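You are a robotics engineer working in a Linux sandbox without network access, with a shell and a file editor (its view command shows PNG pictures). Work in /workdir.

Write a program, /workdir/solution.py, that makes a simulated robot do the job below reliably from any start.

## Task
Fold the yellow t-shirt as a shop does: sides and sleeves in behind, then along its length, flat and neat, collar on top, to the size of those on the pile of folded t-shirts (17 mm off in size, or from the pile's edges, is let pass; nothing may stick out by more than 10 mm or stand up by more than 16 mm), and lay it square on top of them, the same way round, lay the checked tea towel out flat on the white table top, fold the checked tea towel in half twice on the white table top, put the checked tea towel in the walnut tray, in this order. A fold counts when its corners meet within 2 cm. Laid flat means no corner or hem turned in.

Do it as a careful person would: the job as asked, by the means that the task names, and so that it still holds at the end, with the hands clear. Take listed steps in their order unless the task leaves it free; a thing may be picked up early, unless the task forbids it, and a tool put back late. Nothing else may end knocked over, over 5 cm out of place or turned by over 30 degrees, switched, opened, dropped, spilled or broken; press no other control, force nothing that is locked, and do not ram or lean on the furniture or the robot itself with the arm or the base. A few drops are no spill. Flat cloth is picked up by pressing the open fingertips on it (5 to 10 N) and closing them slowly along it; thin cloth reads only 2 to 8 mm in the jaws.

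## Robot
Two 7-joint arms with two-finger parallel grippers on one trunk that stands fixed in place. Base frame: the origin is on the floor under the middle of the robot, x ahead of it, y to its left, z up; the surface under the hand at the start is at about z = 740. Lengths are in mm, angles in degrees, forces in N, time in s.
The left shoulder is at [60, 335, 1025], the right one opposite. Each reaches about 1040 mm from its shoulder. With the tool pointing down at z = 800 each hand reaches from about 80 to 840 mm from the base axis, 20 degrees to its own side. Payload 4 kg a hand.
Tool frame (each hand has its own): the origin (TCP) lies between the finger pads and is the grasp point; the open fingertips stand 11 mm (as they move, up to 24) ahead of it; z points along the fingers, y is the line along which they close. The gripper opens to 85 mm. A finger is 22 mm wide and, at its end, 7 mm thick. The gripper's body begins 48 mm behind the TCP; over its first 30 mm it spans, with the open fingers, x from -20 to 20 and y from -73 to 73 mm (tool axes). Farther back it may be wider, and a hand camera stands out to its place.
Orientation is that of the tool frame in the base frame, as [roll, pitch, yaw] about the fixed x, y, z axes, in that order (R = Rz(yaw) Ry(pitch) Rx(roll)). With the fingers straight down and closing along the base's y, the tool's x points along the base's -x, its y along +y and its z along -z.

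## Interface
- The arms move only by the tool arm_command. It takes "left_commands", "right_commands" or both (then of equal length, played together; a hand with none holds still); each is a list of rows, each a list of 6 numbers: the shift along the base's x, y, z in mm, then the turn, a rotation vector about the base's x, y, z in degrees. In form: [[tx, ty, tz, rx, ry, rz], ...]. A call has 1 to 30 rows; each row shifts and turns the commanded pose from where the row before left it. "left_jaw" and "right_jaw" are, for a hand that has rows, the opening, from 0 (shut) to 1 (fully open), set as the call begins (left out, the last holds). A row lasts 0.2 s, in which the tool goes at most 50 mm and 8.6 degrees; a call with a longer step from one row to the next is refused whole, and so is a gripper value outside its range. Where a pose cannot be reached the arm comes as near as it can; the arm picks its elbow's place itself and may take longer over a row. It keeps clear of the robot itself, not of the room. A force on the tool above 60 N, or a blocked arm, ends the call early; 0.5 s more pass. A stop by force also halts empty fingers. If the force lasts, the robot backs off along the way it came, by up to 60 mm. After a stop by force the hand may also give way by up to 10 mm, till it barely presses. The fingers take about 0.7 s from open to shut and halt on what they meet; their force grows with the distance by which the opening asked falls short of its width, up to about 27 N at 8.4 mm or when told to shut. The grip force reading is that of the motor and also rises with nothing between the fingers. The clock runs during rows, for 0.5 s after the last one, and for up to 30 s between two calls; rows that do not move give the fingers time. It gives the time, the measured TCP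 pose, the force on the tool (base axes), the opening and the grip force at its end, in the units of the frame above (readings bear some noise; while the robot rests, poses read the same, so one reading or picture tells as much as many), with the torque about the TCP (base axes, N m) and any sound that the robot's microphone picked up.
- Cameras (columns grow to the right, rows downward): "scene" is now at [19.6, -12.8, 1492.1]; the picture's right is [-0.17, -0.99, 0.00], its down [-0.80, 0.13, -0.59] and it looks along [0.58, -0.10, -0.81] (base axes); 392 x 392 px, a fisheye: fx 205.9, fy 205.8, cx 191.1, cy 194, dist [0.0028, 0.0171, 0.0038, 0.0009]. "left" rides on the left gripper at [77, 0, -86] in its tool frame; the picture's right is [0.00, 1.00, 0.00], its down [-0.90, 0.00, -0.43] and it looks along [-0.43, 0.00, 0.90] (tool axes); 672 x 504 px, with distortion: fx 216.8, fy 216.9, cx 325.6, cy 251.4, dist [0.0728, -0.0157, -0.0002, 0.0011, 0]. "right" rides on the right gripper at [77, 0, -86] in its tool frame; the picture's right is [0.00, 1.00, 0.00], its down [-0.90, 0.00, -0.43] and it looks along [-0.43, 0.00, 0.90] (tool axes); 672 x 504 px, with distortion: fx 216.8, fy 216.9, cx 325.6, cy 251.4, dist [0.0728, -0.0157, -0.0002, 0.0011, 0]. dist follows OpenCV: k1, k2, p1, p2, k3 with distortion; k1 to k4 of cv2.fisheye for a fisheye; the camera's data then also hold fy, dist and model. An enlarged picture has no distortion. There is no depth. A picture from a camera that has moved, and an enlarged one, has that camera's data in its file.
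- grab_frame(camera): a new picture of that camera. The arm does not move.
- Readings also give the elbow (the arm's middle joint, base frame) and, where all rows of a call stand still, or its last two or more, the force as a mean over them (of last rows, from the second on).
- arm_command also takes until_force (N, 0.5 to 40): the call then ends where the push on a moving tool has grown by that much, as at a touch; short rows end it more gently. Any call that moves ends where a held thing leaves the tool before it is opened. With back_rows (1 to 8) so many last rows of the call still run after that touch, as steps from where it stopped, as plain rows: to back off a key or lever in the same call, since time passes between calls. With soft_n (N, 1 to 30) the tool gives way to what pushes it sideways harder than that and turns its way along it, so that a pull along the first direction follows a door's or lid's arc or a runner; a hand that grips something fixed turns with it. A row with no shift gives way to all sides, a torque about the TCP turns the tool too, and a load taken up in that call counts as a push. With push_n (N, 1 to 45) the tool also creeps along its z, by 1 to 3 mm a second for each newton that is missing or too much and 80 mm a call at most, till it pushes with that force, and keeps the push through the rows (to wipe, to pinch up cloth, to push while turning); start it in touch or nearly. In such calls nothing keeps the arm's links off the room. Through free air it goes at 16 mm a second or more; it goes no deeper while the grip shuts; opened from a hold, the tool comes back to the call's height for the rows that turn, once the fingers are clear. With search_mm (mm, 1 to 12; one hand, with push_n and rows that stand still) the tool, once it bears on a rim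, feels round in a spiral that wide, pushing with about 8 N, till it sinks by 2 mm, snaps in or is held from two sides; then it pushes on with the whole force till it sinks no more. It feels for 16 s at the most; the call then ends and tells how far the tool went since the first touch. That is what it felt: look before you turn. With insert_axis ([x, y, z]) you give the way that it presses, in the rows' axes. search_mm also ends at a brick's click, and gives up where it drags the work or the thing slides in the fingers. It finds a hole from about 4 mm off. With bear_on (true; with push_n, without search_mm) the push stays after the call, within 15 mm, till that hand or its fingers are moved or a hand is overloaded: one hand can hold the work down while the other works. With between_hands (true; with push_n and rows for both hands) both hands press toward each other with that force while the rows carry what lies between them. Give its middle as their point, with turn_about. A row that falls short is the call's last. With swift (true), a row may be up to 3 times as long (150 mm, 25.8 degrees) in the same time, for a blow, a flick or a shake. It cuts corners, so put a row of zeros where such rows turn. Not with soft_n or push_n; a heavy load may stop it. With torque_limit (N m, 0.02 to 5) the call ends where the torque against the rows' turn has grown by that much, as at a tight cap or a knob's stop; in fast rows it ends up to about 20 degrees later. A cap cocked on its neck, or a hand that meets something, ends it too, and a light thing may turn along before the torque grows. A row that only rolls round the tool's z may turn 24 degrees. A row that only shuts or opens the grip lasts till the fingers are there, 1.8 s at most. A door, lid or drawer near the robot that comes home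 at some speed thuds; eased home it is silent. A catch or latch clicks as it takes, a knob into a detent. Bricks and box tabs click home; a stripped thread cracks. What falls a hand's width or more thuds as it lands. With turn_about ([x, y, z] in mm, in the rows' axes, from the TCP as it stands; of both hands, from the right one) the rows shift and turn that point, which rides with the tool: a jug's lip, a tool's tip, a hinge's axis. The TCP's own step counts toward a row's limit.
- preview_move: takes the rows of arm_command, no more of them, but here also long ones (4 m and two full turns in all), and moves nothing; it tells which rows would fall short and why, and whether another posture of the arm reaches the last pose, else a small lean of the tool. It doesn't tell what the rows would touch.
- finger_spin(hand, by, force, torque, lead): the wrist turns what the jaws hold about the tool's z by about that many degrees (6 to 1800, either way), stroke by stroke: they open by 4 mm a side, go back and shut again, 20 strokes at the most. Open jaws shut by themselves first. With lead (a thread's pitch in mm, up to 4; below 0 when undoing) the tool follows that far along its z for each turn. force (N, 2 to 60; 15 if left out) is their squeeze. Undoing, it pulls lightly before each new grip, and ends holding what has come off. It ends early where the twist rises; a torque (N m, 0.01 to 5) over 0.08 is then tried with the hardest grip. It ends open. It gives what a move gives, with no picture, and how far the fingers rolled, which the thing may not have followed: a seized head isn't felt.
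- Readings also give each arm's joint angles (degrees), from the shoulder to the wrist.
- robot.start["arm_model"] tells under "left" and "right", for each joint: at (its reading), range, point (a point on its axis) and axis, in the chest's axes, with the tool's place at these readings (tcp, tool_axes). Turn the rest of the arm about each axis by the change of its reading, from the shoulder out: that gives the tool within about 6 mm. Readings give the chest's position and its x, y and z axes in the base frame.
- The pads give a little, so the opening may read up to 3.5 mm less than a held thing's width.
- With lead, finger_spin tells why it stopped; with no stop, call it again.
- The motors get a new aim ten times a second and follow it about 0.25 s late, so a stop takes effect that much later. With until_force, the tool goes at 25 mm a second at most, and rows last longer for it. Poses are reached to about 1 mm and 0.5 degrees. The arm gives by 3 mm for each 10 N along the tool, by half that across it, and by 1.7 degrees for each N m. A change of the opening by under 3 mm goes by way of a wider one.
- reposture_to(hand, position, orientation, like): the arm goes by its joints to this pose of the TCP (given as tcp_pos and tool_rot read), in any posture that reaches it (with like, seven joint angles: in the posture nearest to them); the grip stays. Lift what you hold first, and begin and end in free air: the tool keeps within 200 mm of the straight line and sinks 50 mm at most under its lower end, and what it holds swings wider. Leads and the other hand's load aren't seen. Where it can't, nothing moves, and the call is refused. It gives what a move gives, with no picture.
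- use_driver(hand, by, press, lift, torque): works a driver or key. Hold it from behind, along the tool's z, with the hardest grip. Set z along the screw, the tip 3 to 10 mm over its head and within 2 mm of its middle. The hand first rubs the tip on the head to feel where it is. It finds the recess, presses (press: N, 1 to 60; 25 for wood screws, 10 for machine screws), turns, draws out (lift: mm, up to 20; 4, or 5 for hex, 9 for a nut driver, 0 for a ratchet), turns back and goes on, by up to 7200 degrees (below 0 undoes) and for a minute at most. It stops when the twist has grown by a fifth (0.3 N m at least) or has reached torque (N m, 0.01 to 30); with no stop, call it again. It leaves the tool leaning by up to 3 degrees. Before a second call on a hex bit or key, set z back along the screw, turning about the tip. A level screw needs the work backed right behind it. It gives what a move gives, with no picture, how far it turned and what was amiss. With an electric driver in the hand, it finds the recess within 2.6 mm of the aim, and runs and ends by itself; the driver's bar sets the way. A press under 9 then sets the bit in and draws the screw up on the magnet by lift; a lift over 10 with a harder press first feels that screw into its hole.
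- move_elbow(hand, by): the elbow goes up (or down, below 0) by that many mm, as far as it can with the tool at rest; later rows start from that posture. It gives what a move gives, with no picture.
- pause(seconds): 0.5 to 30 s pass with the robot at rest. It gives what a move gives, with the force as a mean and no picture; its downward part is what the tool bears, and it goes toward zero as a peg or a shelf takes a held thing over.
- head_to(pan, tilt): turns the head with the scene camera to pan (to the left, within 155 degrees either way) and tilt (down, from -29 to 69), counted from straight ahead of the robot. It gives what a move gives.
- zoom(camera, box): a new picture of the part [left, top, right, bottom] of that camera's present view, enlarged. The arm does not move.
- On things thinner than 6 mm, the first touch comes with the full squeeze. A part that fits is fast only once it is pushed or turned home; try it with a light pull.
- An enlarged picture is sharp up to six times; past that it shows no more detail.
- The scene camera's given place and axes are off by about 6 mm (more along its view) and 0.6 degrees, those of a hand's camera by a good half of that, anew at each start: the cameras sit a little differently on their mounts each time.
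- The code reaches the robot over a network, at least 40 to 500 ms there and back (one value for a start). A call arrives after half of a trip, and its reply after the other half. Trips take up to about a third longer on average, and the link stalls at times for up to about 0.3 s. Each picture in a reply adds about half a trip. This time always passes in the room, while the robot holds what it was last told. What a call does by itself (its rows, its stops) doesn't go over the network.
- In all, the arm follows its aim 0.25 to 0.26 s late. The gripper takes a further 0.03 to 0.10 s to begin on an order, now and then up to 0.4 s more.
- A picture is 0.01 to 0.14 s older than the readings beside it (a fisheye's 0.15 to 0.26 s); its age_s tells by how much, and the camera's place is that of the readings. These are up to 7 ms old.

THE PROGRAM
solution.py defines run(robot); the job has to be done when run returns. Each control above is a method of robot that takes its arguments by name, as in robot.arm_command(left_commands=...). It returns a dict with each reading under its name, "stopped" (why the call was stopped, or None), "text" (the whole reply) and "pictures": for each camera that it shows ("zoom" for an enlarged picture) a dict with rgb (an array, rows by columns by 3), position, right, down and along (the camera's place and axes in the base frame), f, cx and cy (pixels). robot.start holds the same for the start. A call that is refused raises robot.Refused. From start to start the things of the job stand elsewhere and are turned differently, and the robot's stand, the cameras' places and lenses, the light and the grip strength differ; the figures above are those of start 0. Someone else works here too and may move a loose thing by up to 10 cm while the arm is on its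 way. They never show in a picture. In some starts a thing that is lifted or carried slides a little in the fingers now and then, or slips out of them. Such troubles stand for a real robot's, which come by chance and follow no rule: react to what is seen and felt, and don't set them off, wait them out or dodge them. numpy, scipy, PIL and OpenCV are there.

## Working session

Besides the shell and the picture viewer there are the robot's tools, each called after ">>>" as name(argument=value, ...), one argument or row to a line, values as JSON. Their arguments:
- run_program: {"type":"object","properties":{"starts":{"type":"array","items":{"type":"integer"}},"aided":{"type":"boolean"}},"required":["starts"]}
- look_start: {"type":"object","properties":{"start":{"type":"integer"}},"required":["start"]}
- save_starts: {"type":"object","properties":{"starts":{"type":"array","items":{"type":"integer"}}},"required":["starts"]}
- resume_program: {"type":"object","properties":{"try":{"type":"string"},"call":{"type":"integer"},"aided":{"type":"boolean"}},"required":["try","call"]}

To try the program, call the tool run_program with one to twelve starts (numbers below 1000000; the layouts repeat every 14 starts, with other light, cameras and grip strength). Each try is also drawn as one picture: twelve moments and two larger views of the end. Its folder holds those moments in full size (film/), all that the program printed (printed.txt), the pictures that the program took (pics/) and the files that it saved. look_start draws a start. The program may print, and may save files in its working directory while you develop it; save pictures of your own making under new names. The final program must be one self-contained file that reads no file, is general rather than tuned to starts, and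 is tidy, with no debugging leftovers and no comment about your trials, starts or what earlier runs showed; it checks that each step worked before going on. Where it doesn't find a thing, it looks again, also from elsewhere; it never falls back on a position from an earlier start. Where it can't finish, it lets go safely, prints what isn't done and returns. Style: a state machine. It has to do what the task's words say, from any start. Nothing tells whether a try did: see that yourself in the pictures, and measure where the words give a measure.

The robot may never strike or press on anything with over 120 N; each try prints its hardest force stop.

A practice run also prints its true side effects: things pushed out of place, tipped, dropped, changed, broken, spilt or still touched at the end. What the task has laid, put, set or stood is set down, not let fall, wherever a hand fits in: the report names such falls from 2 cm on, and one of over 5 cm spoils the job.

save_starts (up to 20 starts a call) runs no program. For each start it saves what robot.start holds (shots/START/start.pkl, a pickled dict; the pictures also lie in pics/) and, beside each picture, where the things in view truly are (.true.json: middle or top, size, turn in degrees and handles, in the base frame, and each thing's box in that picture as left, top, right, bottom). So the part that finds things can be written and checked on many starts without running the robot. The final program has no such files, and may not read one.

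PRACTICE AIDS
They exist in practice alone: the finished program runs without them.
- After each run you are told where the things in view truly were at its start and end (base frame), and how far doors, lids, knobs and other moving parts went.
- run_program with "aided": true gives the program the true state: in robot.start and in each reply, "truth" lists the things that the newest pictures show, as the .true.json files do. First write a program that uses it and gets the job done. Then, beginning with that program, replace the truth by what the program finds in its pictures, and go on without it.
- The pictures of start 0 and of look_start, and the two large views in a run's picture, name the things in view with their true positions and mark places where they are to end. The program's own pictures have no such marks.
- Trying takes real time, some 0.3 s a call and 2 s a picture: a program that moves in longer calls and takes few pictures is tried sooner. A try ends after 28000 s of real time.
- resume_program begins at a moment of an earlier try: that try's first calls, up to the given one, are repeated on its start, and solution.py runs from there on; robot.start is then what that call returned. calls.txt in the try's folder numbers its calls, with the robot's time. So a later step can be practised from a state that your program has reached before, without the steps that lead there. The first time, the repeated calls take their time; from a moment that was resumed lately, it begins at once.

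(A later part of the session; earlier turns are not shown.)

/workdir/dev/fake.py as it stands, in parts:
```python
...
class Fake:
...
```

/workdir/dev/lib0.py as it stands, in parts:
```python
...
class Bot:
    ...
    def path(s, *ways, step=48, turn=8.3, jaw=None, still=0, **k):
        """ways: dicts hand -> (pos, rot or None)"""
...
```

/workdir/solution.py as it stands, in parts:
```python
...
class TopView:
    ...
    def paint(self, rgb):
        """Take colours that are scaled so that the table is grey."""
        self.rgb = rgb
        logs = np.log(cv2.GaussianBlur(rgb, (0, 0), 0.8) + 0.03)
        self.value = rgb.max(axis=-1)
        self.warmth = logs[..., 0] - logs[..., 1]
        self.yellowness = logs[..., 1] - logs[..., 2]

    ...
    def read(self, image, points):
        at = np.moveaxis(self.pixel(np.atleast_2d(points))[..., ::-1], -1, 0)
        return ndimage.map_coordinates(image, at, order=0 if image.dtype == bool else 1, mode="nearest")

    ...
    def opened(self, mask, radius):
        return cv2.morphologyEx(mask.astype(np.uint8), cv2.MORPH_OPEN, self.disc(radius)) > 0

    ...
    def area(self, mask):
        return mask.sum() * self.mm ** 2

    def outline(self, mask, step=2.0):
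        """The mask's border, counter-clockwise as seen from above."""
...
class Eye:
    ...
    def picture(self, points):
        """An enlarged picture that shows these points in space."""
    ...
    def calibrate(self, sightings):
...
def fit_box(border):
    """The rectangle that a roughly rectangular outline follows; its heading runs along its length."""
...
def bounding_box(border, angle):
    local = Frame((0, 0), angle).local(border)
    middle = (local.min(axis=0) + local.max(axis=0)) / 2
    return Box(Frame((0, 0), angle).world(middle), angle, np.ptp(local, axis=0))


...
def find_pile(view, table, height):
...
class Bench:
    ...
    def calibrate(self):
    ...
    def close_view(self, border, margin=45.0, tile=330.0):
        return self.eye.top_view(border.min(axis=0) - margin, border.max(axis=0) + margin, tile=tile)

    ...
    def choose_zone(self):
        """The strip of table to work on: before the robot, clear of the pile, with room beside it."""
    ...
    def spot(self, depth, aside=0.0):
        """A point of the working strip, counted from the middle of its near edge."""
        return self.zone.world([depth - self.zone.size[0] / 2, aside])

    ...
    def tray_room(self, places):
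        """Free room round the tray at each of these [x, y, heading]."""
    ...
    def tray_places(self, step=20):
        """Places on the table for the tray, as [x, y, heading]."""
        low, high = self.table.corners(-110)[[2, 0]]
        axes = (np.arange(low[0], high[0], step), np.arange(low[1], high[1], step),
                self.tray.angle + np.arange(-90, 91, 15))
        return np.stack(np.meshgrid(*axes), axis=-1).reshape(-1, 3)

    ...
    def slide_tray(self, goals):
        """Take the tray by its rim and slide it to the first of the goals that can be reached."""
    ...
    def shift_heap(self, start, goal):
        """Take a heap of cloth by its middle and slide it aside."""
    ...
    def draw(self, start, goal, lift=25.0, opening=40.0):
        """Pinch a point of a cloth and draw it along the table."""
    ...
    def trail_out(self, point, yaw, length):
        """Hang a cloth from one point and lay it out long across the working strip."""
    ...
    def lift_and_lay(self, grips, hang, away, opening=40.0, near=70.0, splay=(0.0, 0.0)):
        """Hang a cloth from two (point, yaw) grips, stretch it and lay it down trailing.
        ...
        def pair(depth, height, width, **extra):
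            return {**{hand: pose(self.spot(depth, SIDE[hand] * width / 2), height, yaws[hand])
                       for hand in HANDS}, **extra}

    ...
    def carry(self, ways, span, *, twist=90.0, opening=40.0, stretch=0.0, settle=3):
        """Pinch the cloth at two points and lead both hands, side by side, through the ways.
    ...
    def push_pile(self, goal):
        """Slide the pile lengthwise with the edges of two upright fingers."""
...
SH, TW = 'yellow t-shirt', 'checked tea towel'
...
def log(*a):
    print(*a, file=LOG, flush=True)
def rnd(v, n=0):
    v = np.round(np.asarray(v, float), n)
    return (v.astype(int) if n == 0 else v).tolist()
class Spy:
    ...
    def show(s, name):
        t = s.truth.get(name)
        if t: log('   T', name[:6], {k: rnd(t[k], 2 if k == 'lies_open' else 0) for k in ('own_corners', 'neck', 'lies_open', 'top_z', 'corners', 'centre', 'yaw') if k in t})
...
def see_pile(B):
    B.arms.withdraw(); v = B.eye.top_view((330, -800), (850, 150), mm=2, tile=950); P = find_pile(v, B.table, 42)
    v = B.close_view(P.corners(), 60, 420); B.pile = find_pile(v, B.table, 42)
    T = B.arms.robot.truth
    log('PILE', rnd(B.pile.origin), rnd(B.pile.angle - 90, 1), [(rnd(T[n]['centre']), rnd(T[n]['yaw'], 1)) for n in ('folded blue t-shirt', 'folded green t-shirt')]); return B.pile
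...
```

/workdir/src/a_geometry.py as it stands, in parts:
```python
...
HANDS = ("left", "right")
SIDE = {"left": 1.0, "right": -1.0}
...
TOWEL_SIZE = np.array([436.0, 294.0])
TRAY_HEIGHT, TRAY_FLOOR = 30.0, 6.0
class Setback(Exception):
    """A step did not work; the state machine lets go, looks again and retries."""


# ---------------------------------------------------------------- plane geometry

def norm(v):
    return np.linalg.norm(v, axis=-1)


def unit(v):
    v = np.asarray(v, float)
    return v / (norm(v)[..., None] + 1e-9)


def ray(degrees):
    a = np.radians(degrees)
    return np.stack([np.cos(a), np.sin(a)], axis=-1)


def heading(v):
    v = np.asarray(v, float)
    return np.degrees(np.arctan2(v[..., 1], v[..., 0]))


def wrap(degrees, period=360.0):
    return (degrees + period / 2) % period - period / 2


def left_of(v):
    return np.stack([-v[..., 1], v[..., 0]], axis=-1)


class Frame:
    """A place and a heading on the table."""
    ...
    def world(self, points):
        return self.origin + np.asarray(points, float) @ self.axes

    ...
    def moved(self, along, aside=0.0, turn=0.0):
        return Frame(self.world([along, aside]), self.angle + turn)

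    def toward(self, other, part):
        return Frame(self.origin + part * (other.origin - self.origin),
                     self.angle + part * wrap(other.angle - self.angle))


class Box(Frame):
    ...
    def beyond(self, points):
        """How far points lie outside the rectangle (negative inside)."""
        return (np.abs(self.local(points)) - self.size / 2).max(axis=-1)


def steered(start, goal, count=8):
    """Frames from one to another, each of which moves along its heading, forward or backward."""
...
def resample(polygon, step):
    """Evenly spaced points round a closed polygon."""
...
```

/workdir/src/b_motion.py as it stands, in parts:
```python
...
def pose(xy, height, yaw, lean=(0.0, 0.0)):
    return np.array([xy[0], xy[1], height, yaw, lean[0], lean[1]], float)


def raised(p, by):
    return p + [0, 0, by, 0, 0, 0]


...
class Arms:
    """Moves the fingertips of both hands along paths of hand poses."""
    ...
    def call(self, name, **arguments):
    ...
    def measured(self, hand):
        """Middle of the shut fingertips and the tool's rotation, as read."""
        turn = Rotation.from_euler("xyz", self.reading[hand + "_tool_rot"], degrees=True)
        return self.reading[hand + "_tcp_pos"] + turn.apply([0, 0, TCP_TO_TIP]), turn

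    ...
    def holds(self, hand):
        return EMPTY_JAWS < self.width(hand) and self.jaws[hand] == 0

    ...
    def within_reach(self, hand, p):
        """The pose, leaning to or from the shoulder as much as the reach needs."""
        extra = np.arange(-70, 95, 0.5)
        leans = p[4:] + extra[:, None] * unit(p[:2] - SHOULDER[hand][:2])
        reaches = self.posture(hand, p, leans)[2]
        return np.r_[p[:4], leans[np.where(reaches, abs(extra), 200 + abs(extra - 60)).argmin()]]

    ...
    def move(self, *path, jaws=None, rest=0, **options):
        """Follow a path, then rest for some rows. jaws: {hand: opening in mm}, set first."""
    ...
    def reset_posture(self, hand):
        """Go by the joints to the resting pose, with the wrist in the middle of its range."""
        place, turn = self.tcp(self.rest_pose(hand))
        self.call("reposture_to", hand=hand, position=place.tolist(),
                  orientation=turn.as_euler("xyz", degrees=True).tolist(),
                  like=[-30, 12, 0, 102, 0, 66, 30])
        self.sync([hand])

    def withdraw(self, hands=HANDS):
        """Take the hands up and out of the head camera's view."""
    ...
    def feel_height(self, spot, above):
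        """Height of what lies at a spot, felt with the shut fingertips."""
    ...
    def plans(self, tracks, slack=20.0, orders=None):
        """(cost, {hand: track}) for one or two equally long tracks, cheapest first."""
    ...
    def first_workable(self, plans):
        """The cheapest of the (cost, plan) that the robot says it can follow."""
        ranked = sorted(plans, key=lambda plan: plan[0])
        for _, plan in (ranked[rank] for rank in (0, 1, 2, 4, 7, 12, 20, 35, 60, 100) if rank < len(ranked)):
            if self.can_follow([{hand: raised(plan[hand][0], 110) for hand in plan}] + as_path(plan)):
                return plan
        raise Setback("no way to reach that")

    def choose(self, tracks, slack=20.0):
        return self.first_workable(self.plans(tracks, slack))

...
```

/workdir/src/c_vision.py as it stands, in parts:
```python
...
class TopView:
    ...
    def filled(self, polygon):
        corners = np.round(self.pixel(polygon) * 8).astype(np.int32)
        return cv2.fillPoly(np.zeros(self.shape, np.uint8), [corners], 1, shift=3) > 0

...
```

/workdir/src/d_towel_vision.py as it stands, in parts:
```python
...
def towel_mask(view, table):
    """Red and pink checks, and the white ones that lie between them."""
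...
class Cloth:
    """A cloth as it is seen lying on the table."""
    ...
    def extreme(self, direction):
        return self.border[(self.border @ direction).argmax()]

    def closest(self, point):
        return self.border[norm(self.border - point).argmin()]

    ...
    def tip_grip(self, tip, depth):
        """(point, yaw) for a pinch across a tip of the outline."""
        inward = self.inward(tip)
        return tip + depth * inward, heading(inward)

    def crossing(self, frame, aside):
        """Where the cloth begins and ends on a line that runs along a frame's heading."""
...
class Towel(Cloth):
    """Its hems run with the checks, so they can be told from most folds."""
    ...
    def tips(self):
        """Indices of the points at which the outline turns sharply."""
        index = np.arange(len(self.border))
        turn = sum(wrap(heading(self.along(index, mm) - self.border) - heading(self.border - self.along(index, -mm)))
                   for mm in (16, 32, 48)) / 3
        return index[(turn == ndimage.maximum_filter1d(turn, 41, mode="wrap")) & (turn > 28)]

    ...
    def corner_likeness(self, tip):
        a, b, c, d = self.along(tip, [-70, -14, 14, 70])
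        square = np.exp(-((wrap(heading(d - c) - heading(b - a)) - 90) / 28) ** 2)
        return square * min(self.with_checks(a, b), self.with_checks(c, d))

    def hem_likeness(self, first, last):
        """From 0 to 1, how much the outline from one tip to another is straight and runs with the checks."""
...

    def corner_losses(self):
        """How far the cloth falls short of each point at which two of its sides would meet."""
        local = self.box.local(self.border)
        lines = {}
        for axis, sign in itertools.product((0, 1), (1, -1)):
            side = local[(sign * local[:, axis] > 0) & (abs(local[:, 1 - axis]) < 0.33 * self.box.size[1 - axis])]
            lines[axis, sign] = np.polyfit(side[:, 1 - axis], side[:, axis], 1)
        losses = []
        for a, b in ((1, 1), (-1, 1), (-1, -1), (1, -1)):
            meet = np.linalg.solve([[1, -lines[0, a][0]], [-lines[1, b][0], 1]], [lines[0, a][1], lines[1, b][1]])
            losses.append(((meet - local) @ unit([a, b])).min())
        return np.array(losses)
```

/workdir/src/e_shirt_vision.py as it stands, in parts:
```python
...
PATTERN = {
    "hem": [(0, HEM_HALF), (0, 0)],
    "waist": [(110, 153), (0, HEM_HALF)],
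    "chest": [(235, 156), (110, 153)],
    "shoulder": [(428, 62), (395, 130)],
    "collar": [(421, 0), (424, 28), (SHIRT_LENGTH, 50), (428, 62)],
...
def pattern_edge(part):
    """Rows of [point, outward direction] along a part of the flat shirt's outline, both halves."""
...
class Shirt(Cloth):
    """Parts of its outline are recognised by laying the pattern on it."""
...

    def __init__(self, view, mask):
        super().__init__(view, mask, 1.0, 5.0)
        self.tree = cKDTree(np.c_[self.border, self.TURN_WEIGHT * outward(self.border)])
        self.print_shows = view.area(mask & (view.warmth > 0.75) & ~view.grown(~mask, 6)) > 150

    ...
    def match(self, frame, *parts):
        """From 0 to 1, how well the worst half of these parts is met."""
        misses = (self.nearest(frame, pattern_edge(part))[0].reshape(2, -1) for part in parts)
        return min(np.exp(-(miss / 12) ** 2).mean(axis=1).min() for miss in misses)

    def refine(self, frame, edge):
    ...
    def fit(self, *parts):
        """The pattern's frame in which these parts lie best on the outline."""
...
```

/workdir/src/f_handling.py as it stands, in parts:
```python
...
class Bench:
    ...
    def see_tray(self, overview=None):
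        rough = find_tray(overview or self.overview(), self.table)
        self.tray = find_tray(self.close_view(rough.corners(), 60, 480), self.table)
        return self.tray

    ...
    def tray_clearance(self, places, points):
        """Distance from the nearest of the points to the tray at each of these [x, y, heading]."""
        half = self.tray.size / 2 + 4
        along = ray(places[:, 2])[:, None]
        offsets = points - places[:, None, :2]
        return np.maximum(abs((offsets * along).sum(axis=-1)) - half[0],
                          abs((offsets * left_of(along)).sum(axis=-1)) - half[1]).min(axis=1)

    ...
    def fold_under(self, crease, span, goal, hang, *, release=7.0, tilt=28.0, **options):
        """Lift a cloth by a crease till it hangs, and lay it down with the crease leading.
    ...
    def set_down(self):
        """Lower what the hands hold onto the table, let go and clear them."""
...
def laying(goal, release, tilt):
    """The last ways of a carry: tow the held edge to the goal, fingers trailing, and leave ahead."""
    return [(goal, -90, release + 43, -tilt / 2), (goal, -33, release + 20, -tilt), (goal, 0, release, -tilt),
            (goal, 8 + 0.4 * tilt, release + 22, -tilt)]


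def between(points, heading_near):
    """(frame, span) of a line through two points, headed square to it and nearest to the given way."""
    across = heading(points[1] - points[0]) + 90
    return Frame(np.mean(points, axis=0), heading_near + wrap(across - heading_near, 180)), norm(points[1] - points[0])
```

```bash
cd /workdir && python3 - <<'E'
p='/workdir/src/a_geometry.py'; s=open(p).read()
s=s.replace('''looks again and retries."""

''','''looks again and retries."""


class OutOfReach(Setback):
    """A move was not begun, because the hands cannot make it."""

''')
open(p,'w').write(s)
p='/workdir/src/b_motion.py'; s=open(p).read()
s=s.replace('raise Setback("no way to reach that")','raise OutOfReach("no way to reach that")')
open(p,'w').write(s)
p='/workdir/src/e_shirt_vision.py'; s=open(p).read()
s=s.replace('''    def __init__(self, view, mask):
        super().__init__(view, mask, 1.0, 5.0)''','''    def __init__(self, view, mask, floor=0.0, thickness=5.0):
        super().__init__(view, mask, floor + thickness / 3, floor + thickness)''')
s=s.rstrip('\n')+'''

    def side(self, frame, sign):
        """The line that the left (1) or right (-1) side follows in a frame, and how far it strays from it."""
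        local = frame.local(self.border)
        low, high = local.min(axis=0), local.max(axis=0)
        local = local[(local[:, 0] > low[0] + 30) & (local[:, 0] < high[0] - 55)]
        local = local[sign * (local[:, 1] - (low[1] + high[1]) / 2) > 0]
        if len(local) < 20:
            raise Setback("the shirt has lost its shape")
        line = np.polyfit(*local.T, 1)
        return line, abs(local[:, 1] - np.polyval(line, local[:, 0])).max()

    def folded_box(self, frame):
        """The rectangle round the folded shirt, turned from the frame's heading to run with its sides."""
        slope = np.mean([self.side(frame, sign)[0][0] for sign in (1, -1)])
        return bounding_box(self.border, frame.angle + np.degrees(np.arctan(slope)))


'''
open(p,'w').write(s)
p='/workdir/src/d_towel_vision.py'; s=open(p).read()
s=s.replace('''    def corner_losses(self):''','''    def hems(self):
        """(score, end, end) for the stretches that may be a whole hem, likeliest first."""
        corner = {tip: self.corner_likeness(tip) for tip in self.tips()}
        found = []
        for first, last in itertools.permutations(corner, 2):
            length = norm(self.border[first] - self.border[last])
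            if 190 < length < TOWEL_SIZE[0] + 20:
                whole = np.exp(-(abs(length + 8 - TOWEL_SIZE).min() / 28) ** 2)
                ends = corner[first] + corner[last] + 0.7 * whole + length / 1400
                found.append((ends * self.hem_likeness(first, last), *self.border[[first, last]]))
        return sorted(found, key=lambda hem: -hem[0])

    def side_lengths(self):
        """Between the corners: a row of length and width for each pair of opposite sides."""
        return norm(self.corners - np.roll(self.corners, -1, axis=0)).reshape(2, 2)

    def corner_losses(self):''')
open(p,'w').write(s)
E
cat > src/g_job.py <<'E'
# ---------------------------------------------------------------- the job

class Job:
    """The state machine. A state is a method that looks, acts and names the next state."""

    # state: (how often it may be entered, the state that follows a setback in it)
    STATES = {
        "survey": (3, "survey"),
        "park_tray": (6, "park_tray"),
        "spread_shirt": (30, "spread_shirt"),
        "shake_out_shirt": (6, "spread_shirt"),
        "fold_first_side": (8, "spread_shirt"),
        "fold_second_side": (8, "fold_second_side"),
        "fetch_pile": (12, "fetch_pile"),
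        "fold_onto_pile": (6, "fetch_pile"),
        "check_shirt": (6, "check_shirt"),
        "return_pile": (16, "return_pile"),
        "spread_towel": (36, "spread_towel"),
        "halve_towel": (8, "spread_towel"),
        "quarter_towel": (8, "quarter_towel"),
        "fetch_tray": (14, "fetch_tray"),
        "load_tray": (6, "fetch_tray"),
        "check_towel": (6, "check_towel"),
        "unload_tray": (8, "unload_tray"),
        "return_tray": (8, "return_tray"),
    }
    STEPS = ("fold the t-shirt and lay it on the pile", "put the pile back in its place",
             "lay the tea towel out flat", "fold the tea towel in half twice", "put the tea towel in the tray",
             "put the tray back in its place")
    STRIP_LENGTH, STRIP_WIDTHS, HEM_GAP = 446.0, np.array([172.0, 187.0]), 14.0
    COLLAR_HALF, TOW_HEIGHT, PILE_RELEASE, SHOULDER_RELEASE = 230.0, 140.0, 12.0, 4.0
    CORNER_DEPTH, CORNER_RELEASE, FOLD_OPENING, FOLD_TILT = 21.0, 24.0, 30.0, 28.0

    def __init__(self, robot):
        self.arms = Arms(robot)
        self.bench = Bench(self.arms)
        self.visits = Counter()
        self.done = dict.fromkeys(self.STEPS, False)
        self.pile_home = self.tray_home = self.dock = None
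        self.shirt = self.shirt_frame = self.packet_offset = None
        self.towel = self.fold_edge = None
        self.last_held = np.empty((0, 2))
        self.best_area = self.idle_lifts = self.pushes = 0

    def run(self, state="survey"):
        while state != "finished":
            limit, after_setback = self.STATES[state]
            self.visits[state] += 1
            if self.visits[state] > limit:
                print(f"Giving up in {state}.")
                break
            try:
                state = getattr(self, state)()
            except Setback as setback:
                print(f"{state}: {setback}")
                self.bench.set_down()
                state = after_setback
        left = [step for step, done in self.done.items() if not done]
        print("Not done: " + "; ".join(left) if left else "The job is done.")

    def mark(self, step, done=True):
        self.done[self.STEPS[step]] = done

    # -- making room

    def survey(self):
        bench = self.bench
        for hand in HANDS:
            self.arms.reset_posture(hand)
        bench.calibrate()
        view = bench.overview()
        self.tray_home = bench.see_tray(view)
        bench.pile_height = self.arms.feel_height(find_pile(view, bench.table, bench.pile_height).origin, 85) + 2
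        self.arms.withdraw()
        self.pile_home = bench.see_pile(view)
        bench.choose_zone()
        self.dock = self.choose_dock()
        return "park_tray"

    def choose_dock(self):
        """Where the pile is to stand for both hands to reach it, with room for the shirt before its collar."""
        pile, table = self.bench.pile, self.bench.table
        near, left = table.origin + table.size / [-2, 2]
        ahead = pile.size[0] / 2 + self.HEM_GAP + self.STRIP_LENGTH
        y = min(-110, left - 20 - ahead)
        way = y - pile.origin[1]
        leans = np.arange(-4.0, 13.0)
        arc = pile.origin[0] - way * np.tan(np.radians(wrap(pile.angle - 90) + leans) / 2)
        xs = arc + np.clip(near + 128 - arc, -way ** 2 / 2000, way ** 2 / 2000)
        best = np.argmin(abs(xs - ahead * np.sin(np.radians(leans)) - near - 130) + 3 * abs(leans))
        return Frame((xs[best], y), 90 + leans[best])

    def park_tray(self):
        """Slide the tray out of the room that the cloths and the pile need."""
        bench = self.bench
        tray = bench.see_tray()
        beside_dock = self.dock.moved(350, -90)
        areas = [bench.zone, Box(beside_dock.origin, beside_dock.angle, (480, 400))]
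        areas += [Box(frame.origin, frame.angle, bench.pile.size + [90, 40])
                  for frame in steered(self.pile_home, self.dock, 4)]
        needed = np.vstack([resample(area.corners(-inset), 40) for area in areas
                            for inset in np.arange(0, area.size.min() / 2, 90)])
        if bench.tray_clearance(np.r_[tray.origin, tray.angle][None], needed)[0] > -12:
            return "spread_towel" if self.packet_offset else "spread_shirt"
        places = bench.tray_places()
        places = places[bench.tray_room(places) > 10]
        cost = (norm(places - np.r_[tray.origin, tray.angle]) + 4 * np.maximum(0, 35 - bench.tray_room(places))
                + 25 * np.maximum(0, 5 - bench.tray_clearance(places, needed)))
        bench.slide_tray(places[np.argsort(cost)[:60:6]])
        return "park_tray"

    def clear_towel_away(self, far):
        """Slide the heaped towel beside the working strip, and with far into the table's far corner."""
        bench = self.bench
        if "towel" not in bench.cloth_borders:
            return False
        heap = bounding_box(bench.cloth_borders["towel"], 0)
        middle = heap.origin - [12, 0]
        edge = bench.table.corners(-15)[0] - heap.size / 2
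        goal = np.minimum(bench.spot(570, 235 + heap.size[1] / 2), edge)
        goal = np.array([goal[0] if far else middle[0], max(goal[1], min(middle[1], edge[1]))])
        if norm(goal - middle) < (90 if far else 35):
            return False
        bench.shift_heap(middle, goal)
        bench.overview()
        return True

    # -- the shirt

    def see_shirt(self, floor=0.0, thickness=5.0):
        self.shirt = Shirt(*self.bench.look("shirt"), floor, thickness)
        return self.shirt

    def spread_shirt(self):
        """Lift the shirt by its tips till the shoulders show, then by those, till it lies flat, face up."""
        bench = self.bench
        if self.visits["spread_shirt"] == 1:
            self.clear_towel_away(far=False)
        shirt = self.see_shirt()
        if shirt.area > 1.15e5 and shirt.print_shows:
            self.shirt_frame = whole = shirt.fit(*PATTERN)
            if shirt.match(whole, "chest") > 0.5 and shirt.match(whole, "hem", "waist") > 0.25 \
                    and shirt.match(whole, "shoulder", "collar") > 0.1:
                self.idle_lifts = 0
                return "fold_first_side"
        self.idle_lifts += 1
        if self.idle_lifts > 7 or bench.pile.beyond(shirt.centre) < 40:
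            return "shake_out_shirt"
        top = shirt.fit("collar", "shoulder", "chest") if shirt.area > 6e4 else None
        if top and shirt.match(top, "collar") + shirt.match(top, "shoulder") > 1.0:
            outward = top.axes[0]
            grips = [(shirt.closest(top.world([396, 130 * sign])) - 16 * outward, top.angle) for sign in (1, -1)]
            with contextlib.suppress(OutOfReach):
                bench.lift_and_lay(grips, lambda span: 385, outward=outward, turn_over=not shirt.print_shows,
                                   opening=34, release=self.SHOULDER_RELEASE)
                return "spread_shirt"
        self.lift_by_tips(Cloth(shirt.view, shirt.view.opened(shirt.mask, 9)))
        return "spread_shirt"

    def lift_by_tips(self, heap):
        """Lift a cloth by its near left and near right tips; draw them apart first if they lie to one side."""
        bench = self.bench
        grips = [heap.tip_grip(heap.extreme(ray(way)), 18) for way in (140, -112)]
        for hand, (point, _) in zip(HANDS, grips):
            if SIDE[hand] * bench.zone.local(point)[1] < 20:
                return bench.draw(point, bench.spot(350, 100 * SIDE[hand]))
        try:
            bench.lift_and_lay(grips, lambda span: 390, opening=44, near=85)
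        except OutOfReach:
            bench.draw(grips[1][0], bench.spot(300, -170))

    def shake_out_shirt(self):
        """Hang the shirt from one end, so that all its folds fall open."""
        bench = self.bench
        on_pile = bench.pile.beyond(self.see_shirt().centre) < 0
        shirt = self.see_shirt(bench.pile_height) if on_pile else self.shirt
        way = bench.pile.axes[0] if on_pile or not self.shirt_frame else self.shirt_frame.axes[0]
        grip = shirt.tip_grip(shirt.extreme(way), 20)
        self.idle_lifts, self.packet_offset = 0, None
        bench.trail_out(grip, 460, bench.pile_height * (bench.pile.beyond(grip[0]) < 25))
        return "spread_shirt"

    def side_crease(self, frame, asides):
        """The two points, at hem and shoulder, by which a side is folded under."""
        return np.array([frame.world([self.shirt.crossing(frame, asides[0])[0] + 17, asides[0]]),
                         frame.world([self.shirt.crossing(frame, asides[1])[1] - 19, asides[1]])])

    def fold_first_side(self):
        """Hang the shirt from one side's crease and lay it down in line with the pile's dock."""
        frame = self.shirt_frame
        neck = self.shirt.refine(frame, np.vstack([pattern_edge("collar"), pattern_edge("shoulder")])).world([410, 0])
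        frame = Frame(frame.origin, heading(neck - frame.origin))
        if self.clear_towel_away(far=True):
            self.clear_towel_away(far=True)
        points = self.side_crease(frame, self.STRIP_WIDTHS / 2 + 3)
        self.shirt_frame = self.dock.moved(self.bench.pile.size[0] / 2 + self.HEM_GAP + 5)
        crease, span = between(points, frame.angle + 90)
        goal, _ = between(self.shirt_frame.world(frame.local(points)), self.shirt_frame.angle + 90)
        self.bench.fold_under(crease, span, goal.moved(-12), 310, stretch=4)
        return "fold_second_side"

    def fold_second_side(self):
        """Lift the other crease till side and sleeve hang, and lay it down again with them behind."""
        shirt, frame = self.see_shirt(), self.shirt_frame
        edge, stray = shirt.side(frame, 1)
        size = bounding_box(shirt.border, frame.angle).size
        self.note("first side", np.polyval(edge, [15, 400]), stray, size, shirt.area)
        self.pushes = 0
        if size[1] < self.STRIP_WIDTHS[1] + 25:
            return "fetch_pile"
        if self.fault(not shirt.print_shows or stray > 14 or abs(size[0] - self.STRIP_LENGTH) > 35
                      or abs(np.polyval(edge, [15, 400]) - self.STRIP_WIDTHS / 2).max() > 25, "first side fold"):
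            return "shake_out_shirt"
        points = self.side_crease(frame, np.polyval(edge, [15, 400]) - self.STRIP_WIDTHS - 3)
        crease, span = between(points, frame.angle - 90)
        lift = [(crease, along, height, 0) for along, height in ((0, 2), (-60, 110), (-165, 172), (-150, 135))]
        self.bench.carry(lift + laying(crease.moved(-12), 7, 28), span, stretch=4)
        return "fetch_pile"

    def fetch_pile(self):
        """Check the strip that the shirt now is, and push the pile up to its hem."""
        bench = self.bench
        shirt = self.see_shirt(thickness=10)
        strip = shirt.folded_box(self.shirt_frame)
        (left, left_stray), (right, right_stray) = (shirt.side(strip, sign) for sign in (1, -1))
        widths = np.polyval(left - right, [-200, 180])
        self.note("strip", strip.origin, strip.angle, strip.size, widths, left_stray, right_stray)
        if self.fault(not shirt.print_shows or abs(strip.size[0] - self.STRIP_LENGTH) > 30
                      or max(left_stray, right_stray) > 14 or abs(widths - self.STRIP_WIDTHS).max() > 24, "strip"):
            return "return_pile"
        self.shirt_frame = strip
        pile = bench.see_pile()
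        goal = strip.moved(-strip.size[0] / 2 - self.HEM_GAP - pile.size[0] / 2)
        if pile.local(goal.origin)[0] > 25:
            bench.push_pile(goal)
            pile = bench.see_pile()
        self.note("pile", goal.local(pile.origin), pile.angle - goal.angle)
        return "fetch_pile" if pile.local(goal.origin)[0] > 40 else "fold_onto_pile"

    def fold_onto_pile(self):
        """Tow the strip by its middle, low over its own hem half, which rolls under, and onto the pile."""
        strip, pile, floor = self.shirt_frame, self.bench.pile, self.bench.pile_height
        crease = strip.moved(strip.size[0] / 2 - self.COLLAR_HALF, turn=180)
        sides = self.shirt.crossing(crease.moved(0, turn=90), 0)
        crease = crease.moved(0, np.mean(sides))
        goal = pile.moved(15 - pile.size[0] / 2, turn=180)
        high = self.TOW_HEIGHT
        tow = [(crease.toward(goal, part), 0, height, 0) for part, height in
               ((0, 2), (0.06, 0.65 * high), (0.22, high), (0.5, high + 10), (0.66, floor + 20 + 0.55 * high))]
        self.bench.carry(tow + laying(goal, floor + self.PILE_RELEASE, 20), np.ptp(sides) - 42, opening=44, settle=4)
        return "check_shirt"

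    def check_shirt(self):
        """Measure the folded shirt against the pile under it."""
        pile = self.bench.pile
        shirt = self.see_shirt(self.bench.pile_height, 16)
        box = shirt.folded_box(pile)
        local = pile.local(shirt.border)
        half = pile.size / 2 + 3
        (left, left_stray), (right, right_stray) = (shirt.side(pile, sign) for sign in (1, -1))
        ends = np.array([local[:, 0].max(), -local[:, 0].min()]) - half[0]
        sides = np.array([np.polyval(left, [-90, 80]), -np.polyval(right, [-90, 80])]) - half[1]
        off = max(abs(ends).max(), abs(sides).max(), abs(ends.sum()), abs(sides.sum(axis=0)).max())
        self.note("packet", ends, sides, left_stray, right_stray)
        self.mark(0, not self.fault(not shirt.print_shows or off > 17 or max(left_stray, right_stray) > 10, "packet"))
        self.packet_offset = (*box.local(pile.origin), pile.angle - box.angle)
        self.pushes = 0
        return "return_pile"

    def return_pile(self):
        bench = self.bench
        if self.packet_offset:
            under = self.see_shirt(bench.pile_height, 16).folded_box(bench.pile).moved(*self.packet_offset)
            bench.pile = Box(under.origin, under.angle, bench.pile.size)
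        else:
            bench.see_pile()
        miss = bench.pile.local(self.pile_home.origin)
        self.note("pile from home", miss, bench.pile.angle - self.pile_home.angle)
        if abs(miss[0]) > 15 and self.pushes < 3:
            self.pushes += 1
            bench.push_pile(self.pile_home)
            bench.pile = self.pile_home
            return "return_pile"
        self.mark(1, norm(miss) < 40)
        self.idle_lifts = 0
        return "spread_towel" if self.done[self.STEPS[0]] else "shake_out_shirt"

    # -- the towel

    def see_towel(self, thickness=2.0):
        self.towel = Towel(*self.bench.look("towel"), self.bench.table, thickness)
        return self.towel

    def lies_flat(self, towel):
        if towel.area < 0.955 * TOWEL_SIZE.prod():
            return False
        self.note("flat?", 100 * towel.area / TOWEL_SIZE.prod(), towel.side_lengths(), towel.corner_losses())
        return (TOWEL_SIZE - towel.side_lengths()).max() < 20 and towel.corner_losses().max() < 9

    def spread_towel(self):
        """Lift the towel by a hem if one shows, else by two tips, else by one, till it lies flat."""
        towel = self.see_towel()
        self.mark(2, self.lies_flat(towel))
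        if self.done[self.STEPS[2]]:
            self.best_area = 0
            return "halve_towel"
        nearly = towel.area > 0.88 * TOWEL_SIZE.prod()
        self.idle_lifts = 0 if nearly or towel.area > 1.05 * self.best_area else self.idle_lifts + 1
        self.best_area = max(self.best_area, towel.area)
        for ends, is_hem in self.towel_lifts(towel) if self.idle_lifts < 3 else ():
            with contextlib.suppress(OutOfReach):
                self.note("lift", is_hem, ends)
                self.last_held = self.bench.lift_and_lay(
                    self.towel_grips(towel, ends, is_hem), lambda span: np.interp(span, [270, 370, 470], [435, 310, 270]),
                    outward=np.mean(ends, axis=0) - towel.centre, opening=38, near=90, release=self.CORNER_RELEASE,
                    slack=16 if is_hem else 50)
                return "spread_towel"
        tip = max(towel.tips(), default=0,
                  key=lambda i: towel.corner_likeness(i) + norm(towel.border[i] - towel.centre) / 300
                  - max(0, towel.border[i][0] - 780) / 150)
        self.note("trail", towel.border[tip])
        self.last_held, self.best_area, self.idle_lifts = np.empty((0, 2)), 0, 0
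        self.bench.trail_out(towel.tip_grip(towel.border[tip], 20), 470)
        return "spread_towel"

    def towel_grips(self, towel, ends, is_hem):
        return [towel.tip_grip(end, self.CORNER_DEPTH) for end in ends]

    def towel_lifts(self, towel):
        """(two points, whether they end a hem) to lift the towel by, most promising first."""
        def just_held(ends):
            return all((norm(self.last_held - end) < 60).any() for end in ends)

        hems = [(ends, True) for score, *ends in towel.hems() if score > 0.45 and not just_held(ends)]
        corner = {tip: towel.corner_likeness(tip) for tip in towel.tips()}
        pairs = [(norm(towel.border[i] - towel.border[j]), corner[i] + corner[j], towel.border[[i, j]])
                 for i, j in itertools.combinations(corner, 2)]
        pairs = [(apart + 150 * corners, ends) for apart, corners, ends in pairs if apart > 150 and not just_held(ends)]
        pairs = [(ends, False) for score, ends in sorted(pairs, key=lambda pair: -pair[0]) if score > 330]
        return hems[:3] + pairs[:2]

    def towel_fold(self, points, goal, hang):
        """Fold the towel under along the line through two points of its outline."""
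        crease, span = between(points, goal.angle)
        self.bench.fold_under(crease, span - 32, goal, hang, release=6, tilt=self.FOLD_TILT, opening=self.FOLD_OPENING, stretch=2)
        self.fold_edge = goal

    def halve_towel(self):
        corners = self.towel.corners
        points = np.array([corners[:2].mean(axis=0), corners[2:].mean(axis=0)])
        middle = self.bench.spot(215)
        middle[1] = min(middle[1], 120)
        half = TOWEL_SIZE[0] / 2
        self.towel_fold(points, Frame(middle, -90 if middle[1] > 25 else 90).moved(half / 2 - 10), half)
        return "quarter_towel"

    def is_folded(self, towel, size):
        """Whether the layers lie on each other: a corner that missed would make the outline larger."""
        excess = bounding_box(towel.border, towel.box.angle).size - size
        self.note("folded?", towel.box.size - size, excess, towel.side_lengths() - size, towel.corner_losses())
        return not self.fault(excess.max() > 16 or (towel.side_lengths() - size).min() < -22, "towel fold")

    def quarter_towel(self):
        towel = self.see_towel(5)
        if not self.is_folded(towel, TOWEL_SIZE[::-1] / [1, 2]):
            return "spread_towel"
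        box = towel.box
        across = Frame(box.origin, box.angle + 90)
        middles = [np.mean(towel.crossing(box, aside)) for aside in (-70, 70)]
        ends = towel.crossing(across, 0)
        points = box.world(np.c_[np.polyval(np.polyfit([-70, 70], middles, 1), ends), ends])
        half = TOWEL_SIZE[1] / 2
        self.towel_fold(points, Frame(self.bench.spot(45 + half), 0), half)
        return "fetch_tray"

    def fetch_tray(self):
        """Check the twice folded towel, and slide the tray up behind it."""
        bench = self.bench
        towel = self.see_towel(9)
        self.mark(3, self.is_folded(towel, TOWEL_SIZE / 2))
        if not self.done[self.STEPS[3]]:
            return "unload_tray"
        tray = bench.see_tray()
        goal = np.array([towel.border[:, 0].max() + 30 + tray.size[1] / 2, towel.centre[1], 90])
        if norm(tray.origin - goal[:2]) > 60 or abs(wrap(tray.angle - 90, 180)) > 15:
            bench.slide_tray([goal])
            tray = bench.see_tray()
        return "load_tray" if norm(tray.origin - goal[:2]) <= 60 and abs(wrap(tray.angle - 90, 180)) <= 15 else "fetch_tray"

    def load_tray(self):
        """Tow the towel by its last fold over the rim and lay it on the tray's floor."""
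        towel, tray = self.towel, self.bench.tray
        start = Frame(towel.box.origin, wrap(towel.box.angle + 90, 180))
        reach = np.mean([towel.crossing(start, aside)[1] for aside in (-75, 75)]) - 15
        goal = Frame(tray.origin, wrap(tray.angle + 90, 180)).moved(reach)
        start = start.moved(reach)
        tow = [(start.toward(goal, part), 0, height, 0) for part, height in ((0, 2), (0.03, 65), (0.3, 95))]
        self.bench.carry(tow + laying(goal, TRAY_FLOOR + 16, 0)[:-1] + [(goal, 4, TRAY_FLOOR + 36, 0)],
                         towel.box.size[0] - 56, twist=0, opening=34)
        return "check_towel"

    def towel_in_tray(self):
        tray = self.bench.see_tray()
        view = self.bench.close_view(tray.corners(), 40)
        mask = towel_mask(view, self.bench.table)
        if view.area(mask) < 4e3:
            return False
        border = Cloth(view, mask, TRAY_FLOOR + 3, TRAY_FLOOR + 9).border
        size = bounding_box(border, fit_box(border).angle).size
        self.note("in tray?", tray.beyond(border).max(), size - TOWEL_SIZE / 2)
        return not self.fault(tray.beyond(border).max() > 0 or (size - TOWEL_SIZE / 2).max() > 18
                              or (size - TOWEL_SIZE / 2).min() < -30, "towel in the tray")

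    def check_towel(self):
        self.mark(4, self.towel_in_tray())
        return "return_tray" if self.done[self.STEPS[4]] else "unload_tray"

    def unload_tray(self):
        """Get a towel that is to be folded anew clear of the tray."""
        bench = self.bench
        tray, towel = bench.see_tray(), self.see_towel()
        if tray.beyond(towel.border).min() > 0:
            return "park_tray"
        bench.draw(towel.centre, bench.spot(150, 300), lift=160)
        return "unload_tray"

    def return_tray(self):
        bench, home = self.bench, self.tray_home
        tray = bench.see_tray()
        self.note("tray from home", tray.origin - home.origin, wrap(tray.angle - home.angle, 180))
        if norm(tray.origin - home.origin) > 20 or abs(wrap(tray.angle - home.angle, 180)) > 10:
            bench.slide_tray([np.r_[home.origin, home.angle]])
            return "return_tray"
        self.mark(5)
        return "finished"

    def note(self, *values):
        pass

    def fault(self, found, what):
        if found:
            print(f"The {what} is not neat; doing it again.")
        return found


def run(robot):
    Job(robot).run()
E
cat > dev/common.py <<'E'
def start_number():
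    import os, re
    return int(re.search(r'start(\d+)', os.getcwd()).group(1))
class DevBench(Bench):
    name = SH; k = 0
    def hung(self, span):
        log('SPAN', round(span))
    def held(self):
        p = np.array([self.arms.measured(h)[0] for h in HANDS if self.arms.holds(h)])
        self.keep(self.eye.picture(np.vstack([p + [120, 160, 0], p - [120, 160, 0], np.c_[p[:, :2], [740] * len(p)]])).data['rgb'][:, :, ::-1], 'held')
    def keep(self, im, tag):
        self.k += 1; cv2.imwrite('v%02d_%s_%s.jpg' % (self.k, self.state, tag), im); log('PIC', self.k, 'call', self.arms.robot.n); self.arms.robot.show(self.name)
    def dump(self, v, name):
        im = np.clip(v.rgb[:, :, ::-1] * 160, 0, 255).astype(np.uint8).copy()
        H = max(im.shape[:2] + (360,)); im = np.pad(im, ((0, H - im.shape[0]), (0, H - im.shape[1]), (0, 0)))
        self.keep(im, name); P = self.pile
        pickle.dump(dict(high=v.high, mm=v.mm, camera=v.camera, rgb=v.rgb.astype(np.float16), table=(self.table.origin, self.table.size), truth=self.arms.robot.truth.get(self.name), all=self.arms.robot.truth, pile=(P.origin, P.angle, P.size)), open('v%02d_%s_%s.pkl' % (self.k, self.state, name), 'wb'))
    def look(self, name):
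        self.name = SH if name == 'shirt' else TW
        v, m = super().look(name); self.dump(v, name)
        return v, m
    def top(self, xy, z=260, hand=None):
        hand = hand or ('left' if xy[1] > 0 else 'right')
        self.arms.move({hand: pose(np.array(xy) + [-30, 0], z, 0, (25, 0))}, jaws={hand: 85}, rest=1)
        self.keep(self.arms.call('zoom', camera=hand, box=[190, 130, 460, 350])['pictures']['zoom']['rgb'][:, :, ::-1], 'top')
Bench = DevBench
class Stop(Exception): pass
class DevJob(Job):
    LENIENT = ('packet', 'towel fold', 'towel in the tray'); REAL_LIMIT = 3300
    def __init__(self, robot):
        super().__init__(robot)
        for name in self.STATES: setattr(self, name, self.traced(name, getattr(self, name)))
    def traced(self, name, f):
        def g():
            R = self.arms.robot; log('STATE', name, 'call', R.n, 'sim', self.arms.reading['time_s'], 'real', round(time.time() - R.t0)); self.bench.state = name
            if time.time() - R.t0 > self.REAL_LIMIT: raise Stop('time ' + name)
            try: return f()
            except Setback as e: log('SETBACK', name, e); raise
        return g
    def note(self, *v): log('NOTE', *[x if isinstance(x, (str, bool)) else rnd(x) for x in v])
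    def fault(self, found, what):
        if found: log('FAULT', what)
        return found and what not in self.LENIENT
def run(robot):
    robot = Spy(robot)
    try: exp(robot)
    except Exception: log(traceback.format_exc()); print(traceback.format_exc().split('\n')[-2][-100:])
E
cat > dev/e7.py <<'E'
class J(DevJob):
    def check_shirt(self):
        r = super().check_shirt(); B = self.bench; A = self.arms; P = B.pile
        log('PILEH', B.pile_height); A.robot.show('folded blue t-shirt')
        B.top(P.origin, 230)
        if self.pat:
            for a in (55, -55):
                (h, t), = A.choose([[pose(P.world([-88, a]), B.pile_height + 45, P.angle)]], 0).items() if 0 else A.first_workable(A.plans([[pose(P.world([-88, a]), B.pile_height + 45, P.angle)]], 0, [('right',)])).items()
                A.move({h: t[0]}, {h: raised(t[0], -33), 'step': 10}, jaws={h: 30}, rest=2); A.move({h: t[0]})
        return r
    def towel_grips(self, towel, ends, is_hem):
        if not (is_hem and self.edgein): return super().towel_grips(towel, ends, is_hem)
        d = unit(ends[1] - ends[0]); n = left_of(d)
        return [(ends[0] + 19 * d + 13 * n, heading(n)), (ends[1] - 19 * d + 13 * n, heading(n))]
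    def lies_flat(self, towel):
        ok = super().lies_flat(towel); self.near += towel.area > 0.94 * TOWEL_SIZE.prod()
        return ok or (self.near >= 3 and towel.area > 0.94 * TOWEL_SIZE.prod())
    def towel_in_tray(self):
        r = super().towel_in_tray(); B = self.bench; B.dump(B.close_view(B.tray.corners(), 40), 'towel'); B.top(B.tray.origin, 170); return r
    def shake_out_shirt(self): raise Stop('shirt failed')
def exp(robot):
    s = start_number(); j = J(robot); j.near = 0; k = s % 14
    j.TOW_HEIGHT = (105, 140, 175)[k % 3]; j.PILE_RELEASE = (12, 24)[k % 2]; j.STRIP_WIDTHS = np.array([(174, 160)[k // 2 % 2], 187.]); j.SHOULDER_RELEASE = (4, 16)[k // 3 % 2]; j.pat = k % 4 < 2
    j.edgein = k % 3 == 0; j.CORNER_RELEASE = (24, 40)[k % 2]; j.FOLD_OPENING = (26, 36)[k // 2 % 2]; j.FOLD_TILT = (28, 10)[k // 3 % 2]
    log('VARIANT', {a: v for a, v in vars(j).items() if a.isupper() or a in ('pat', 'edgein')})
    j.run()
E
./build.sh dev/common.py dev/e7.py
cat > dev/fake4.py <<'E'
# scripted dry run of the state machine: checks planning per layout
import sys, os, cv2, time, numpy as np
sys.path.insert(0, '/workdir/dev'); from fake import Fake
YC = {0:-40,1:-40,2:110,3:-90,4:-190,5:-40,6:-90,7:10,8:-90,9:-40,10:-190,11:110,12:-90,13:110}
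PILE = {0:(603,-457,28),1:(478,-412,4),2:(585,-280,14),3:(492,-458,4),4:(535,-590,15),5:(581,-371,-2),6:(523,-525,-13),7:(511,-268,-2),8:(495,-508,2),9:(579,-348,13),10:(557,-553,22),11:(475,-215,2),12:(488,-487,3),13:(573,-301,3)}
TRAY = {0:(645,-80,111),1:(787,-297,177),2:(691,42,20),3:(767,-448,2),4:(726,-250,28),5:(579,-39,111),6:(736,-183,23),7:(787,-357,76),8:(760,-307,77),9:(683,-14,107),10:(556,-193,8),11:(738,-218,90),12:(754,-424,80),13:(649,109,145)}
def synth(g, pts):
    v = g['TopView'](pts.min(0) - 40, pts.max(0) + 40, 1.0, 0, np.array([20, 0, 750.])); m = v.filled(pts)
    rgb = np.ones(v.shape + (3,), np.float32); rgb[m] *= 1.2
    c = np.linalg.norm(v.points - pts.mean(0), axis=-1) < 15; rgb[c] = (1.2, .2, .2); v.paint(rgb); return v, m
def go(n, verbose):
    d = f'/tmp/fake_start{n}'; os.system(f'rm -rf {d}; mkdir {d}'); os.chdir(d)
    g = {'__name__': 'sol'}; exec(compile(open('/workdir/solution.py').read(), '/workdir/solution.py', 'exec'), g)
    Box, Fr = g['Box'], g['Frame']; D = g['DevBench']; D.held = D.hung = D.top = D.calibrate = D.dump = D.close_view = lambda *a: None; L = n % 14; p = PILE[L]
    W = dict(pile=Box(p[:2], p[2] + 90, (223, 182)), tray=Box(TRAY[L][:2], TRAY[L][2], (270, 194)), heap=np.array([500., YC[L] + 360]), sheap=np.array([790., YC[L] + 370]), n={})
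    out = []
    def overview(B):
        B.arms.withdraw(); B.table = Box((699, YC[L]), 0, (690, 1190)); B.cloth_borders = {}
        if 'towelpts' in W: B.cloth_borders['towel'] = g['resample'](W['towelpts'], 12)
        else: B.cloth_borders['towel'] = W['heap'] + 105 * g['ray'](np.arange(0, 360, 15))
        if B.state in ('survey', 'park_tray'): B.cloth_borders['shirt'] = W['sheap'] + 110 * g['ray'](np.arange(0, 360, 15))
        return 1
    D.overview = overview; g['find_pile'] = lambda *a: W['pile']; g['find_tray'] = lambda *a: W['tray']; g['Arms'].feel_height = lambda *a: 40
    half = np.array([(-5,151),(262,157),(250,198),(342,243),(395,130),(428,62),(438,50),(421,0)], float); T = np.vstack([half, half[-2::-1] * [1, -1]])
    def look(B, name):
        B.arms.withdraw(); y0 = B.zone.origin[1]; s = B.state; i = W['n'][s] = W['n'].get(s, -1) + 1; J = W['job']
        if s == 'spread_shirt': pts = [np.array([[600, y0 + 100], [700, y0 - 110], [800, y0 + 100.]]), Fr((950, y0), 180).world(np.clip(T, [120, -300], 500)), Fr((812, y0), 180).world(T)][min(i, 2)]
        elif s == 'fold_second_side': W['F'] = J.shirt_frame; pts = W['F'].world(np.clip(T, [-9, -300], [500, 90]))
        elif s == 'fetch_pile': pts = W['F'].world(np.clip(T, [-9, -90], [500, 90]))
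        elif name == 'shirt': pts = (W['pile'].corners() - [20, 0]) * 750 / 698 + [20, 0]
        elif s == 'spread_towel': pts = [W['heap'] + 100 * g['ray'](np.arange(0, 360, 72)), np.array([[580, y0 + 280], [520, y0], [580, y0 - 190], [640, y0.item()]]), Box((590, y0) if n % 2 else (660, y0), 90 * (n % 2), (436, 294)).corners()][min(i, 2)]
        elif s == 'quarter_towel': pts = Box(J.fold_edge.world([-100, 0]), J.fold_edge.angle, (218, 294)).corners()
        else: pts = W['towelpts'] = Box(J.fold_edge.world([-65, 0]), J.fold_edge.angle, (147, 218)).corners()
        return synth(g, pts)
    D.look = look
    def intray(J): W['towelpts'] = W['tray'].corners(-30); return True
    g['Job'].towel_in_tray = intray
    init = g['Job'].__init__
    def ini(J, r): init(J, r); W['job'] = J
    g['Job'].__init__ = ini
    B0 = D.__mro__[1]; pp, sh, tg = B0.push_pile, B0.shift_heap, B0.tray_grips
    def push(B, goal): pp(B, goal); W['pile'] = Box(goal.origin, goal.angle, B.pile.size); out.append('pile->%s' % g['rnd'](np.r_[goal.origin, goal.angle]))
    def shift(B, a, b): sh(B, a, b); W['heap'] = b + [12, 0]; out.append('heap->%s' % g['rnd'](b))
    def grips(B, route): W['route'] = route; return tg(B, route)
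    st = B0.slide_tray
    def slide(B, goals): st(B, goals); r = W['route']; W['tray'] = Box(r[-1, :2], r[-1, 2], B.tray.size); out.append('tray->%s/%d' % (g['rnd'](r[-1]), len(r)))
    D.push_pile, D.shift_heap, D.tray_grips, D.slide_tray = push, shift, grips, slide
    fw = g['Arms'].first_workable
    def first(s, plans):
        plan = fw(s, plans); out.append('%s:%.0f' % (W['job'].bench.state[:9], min(c for c, _ in plans)))
        if verbose: print(out[-1], {h[0]: [g['rnd'](t[0]), g['rnd'](s.within_reach(h, t[-1]))] for h, t in plan.items()})
        return plan
    g['Arms'].first_workable = first
    f = Fake(n); t = time.process_time(); g['run'](f); print(n, 'y0', W['job'].bench.zone.origin[1], 'sim %.0f cpu %.0f' % (f.t, time.process_time() - t), ' '.join(out)); os.system('grep -A12 Traceback log.txt | tail -8; grep FAULT log.txt')
if __name__ == '__main__':
    for n in map(int, sys.argv[1:]): go(n, len(sys.argv) == 2)
E
python3 dev/fake4.py 1
```

```text
1869 solution.py
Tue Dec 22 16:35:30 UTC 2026
spread_sh:0 {'l': [[488, 320, 6, 0, 0, 0], [488, 370, 12, 0, 0, 0]]}
spread_sh:37 {'l': [[621, 117, 2, -12, 0, 0], [654, 115, 200, -37, 0, -11]], 'r': [[699, -51, 2, -75, 0, 0], [654, -55, 200, -100, 0, 11]]}
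spread_sh:2 {'l': [[569, 158, 2, 0, 0, 0], [654, 151, 200, 0, 0, -2]], 'r': [[569, -99, 2, 0, 0, 0], [654, -91, 200, 0, 0, 2]]}
fold_firs:19 {'l': [[488, 370, 6, 0, 0, 0], [924, 370, 12, 0, 27, 1]]}
fold_firs:64 {'r': [[795, -60, 2, 11, 14, 3], [385, 34, 29, -79, 28, 0]], 'l': [[416, -66, 2, 1, 0, 0], [378, 418, 29, -89, 7, -5]]}
fold_seco:14 {'l': [[581, 411, 2, 88, 0, 0], [588, 412, 29, 88, -28, 1]], 'r': [[568, 32, 2, 88, 0, 0], [575, 30, 29, 88, -20, 7]]}
fetch_pil:5 {'r': [[488, -560, -8, -86, 0, 0], [477, -259, -8, -90, 0, 0]]}
fold_onto:76 {'l': [[544, 222, 2, 0, -30, 0], [544, -223, 88, 0, -2, -12]], 'r': [[411, 222, 2, -10, 15, -3], [411, -223, 88, -10, 9, 18]]}
check_shi:3 {'r': [[422, -199, 87, 90, 0, 0], [422, -199, 87, 90, 0, 0]]}
check_shi:4 {'r': [[532, -199, 87, 90, 0, 0], [532, -199, 87, 90, 0, 0]]}
return_pi:4 {'r': [[477, 38, -8, 90, 0, 0], [468, -264, -8, 94, 0, 0]]}
spread_to:43 {'l': [[871, 323, 2, 37, 19, 14], [871, 323, 2, 37, 19, 14]]}
spread_to:8 {'l': [[579, 285, 2, -86, 0, 0], [654, 233, 200, -86, 0, 0]], 'r': [[579, -136, 2, 87, 0, 0], [654, -173, 200, 87, 0, 0]]}
halve_tow:43 {'r': [[717, 30, 2, 0, 9, 0], [699, -88, 28, 0, 0, 28]], 'l': [[460, 31, 2, -5, 15, -1], [439, -88, 28, -5, 15, 27]]}
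quarter_t:14 {'l': [[566, 123, 2, 90, 0, -9], [565, 123, 28, 90, -28, -9]], 'r': [[566, -62, 2, 90, 0, 9], [565, -63, 28, 90, -28, 9]]}
load_tray:44 {'l': [[533, 109, 2, 0, 0, 0], [735, 109, 42, 0, 0, -13]], 'r': [[533, -51, 2, 0, 0, 0], [735, -50, 42, 0, 0, 13]]}
The job is done.
1 y0 30.0 sim 366 cpu 3 tray->[784, -345, 177]/7 spread_sh:0 heap->[488, 370] spread_sh:37 spread_sh:2 fold_firs:19 heap->[924, 370] fold_firs:64 fold_seco:14 fetch_pil:5 pile->[477, -111, 90] fold_onto:76 check_shi:3 check_shi:4 return_pi:4 pile->[478, -412, 94] spread_to:43 spread_to:8 halve_tow:43 quarter_t:14 tray->[675, 30, 90]/7 load_tray:44 tray->[787, -297, 177]/7
```

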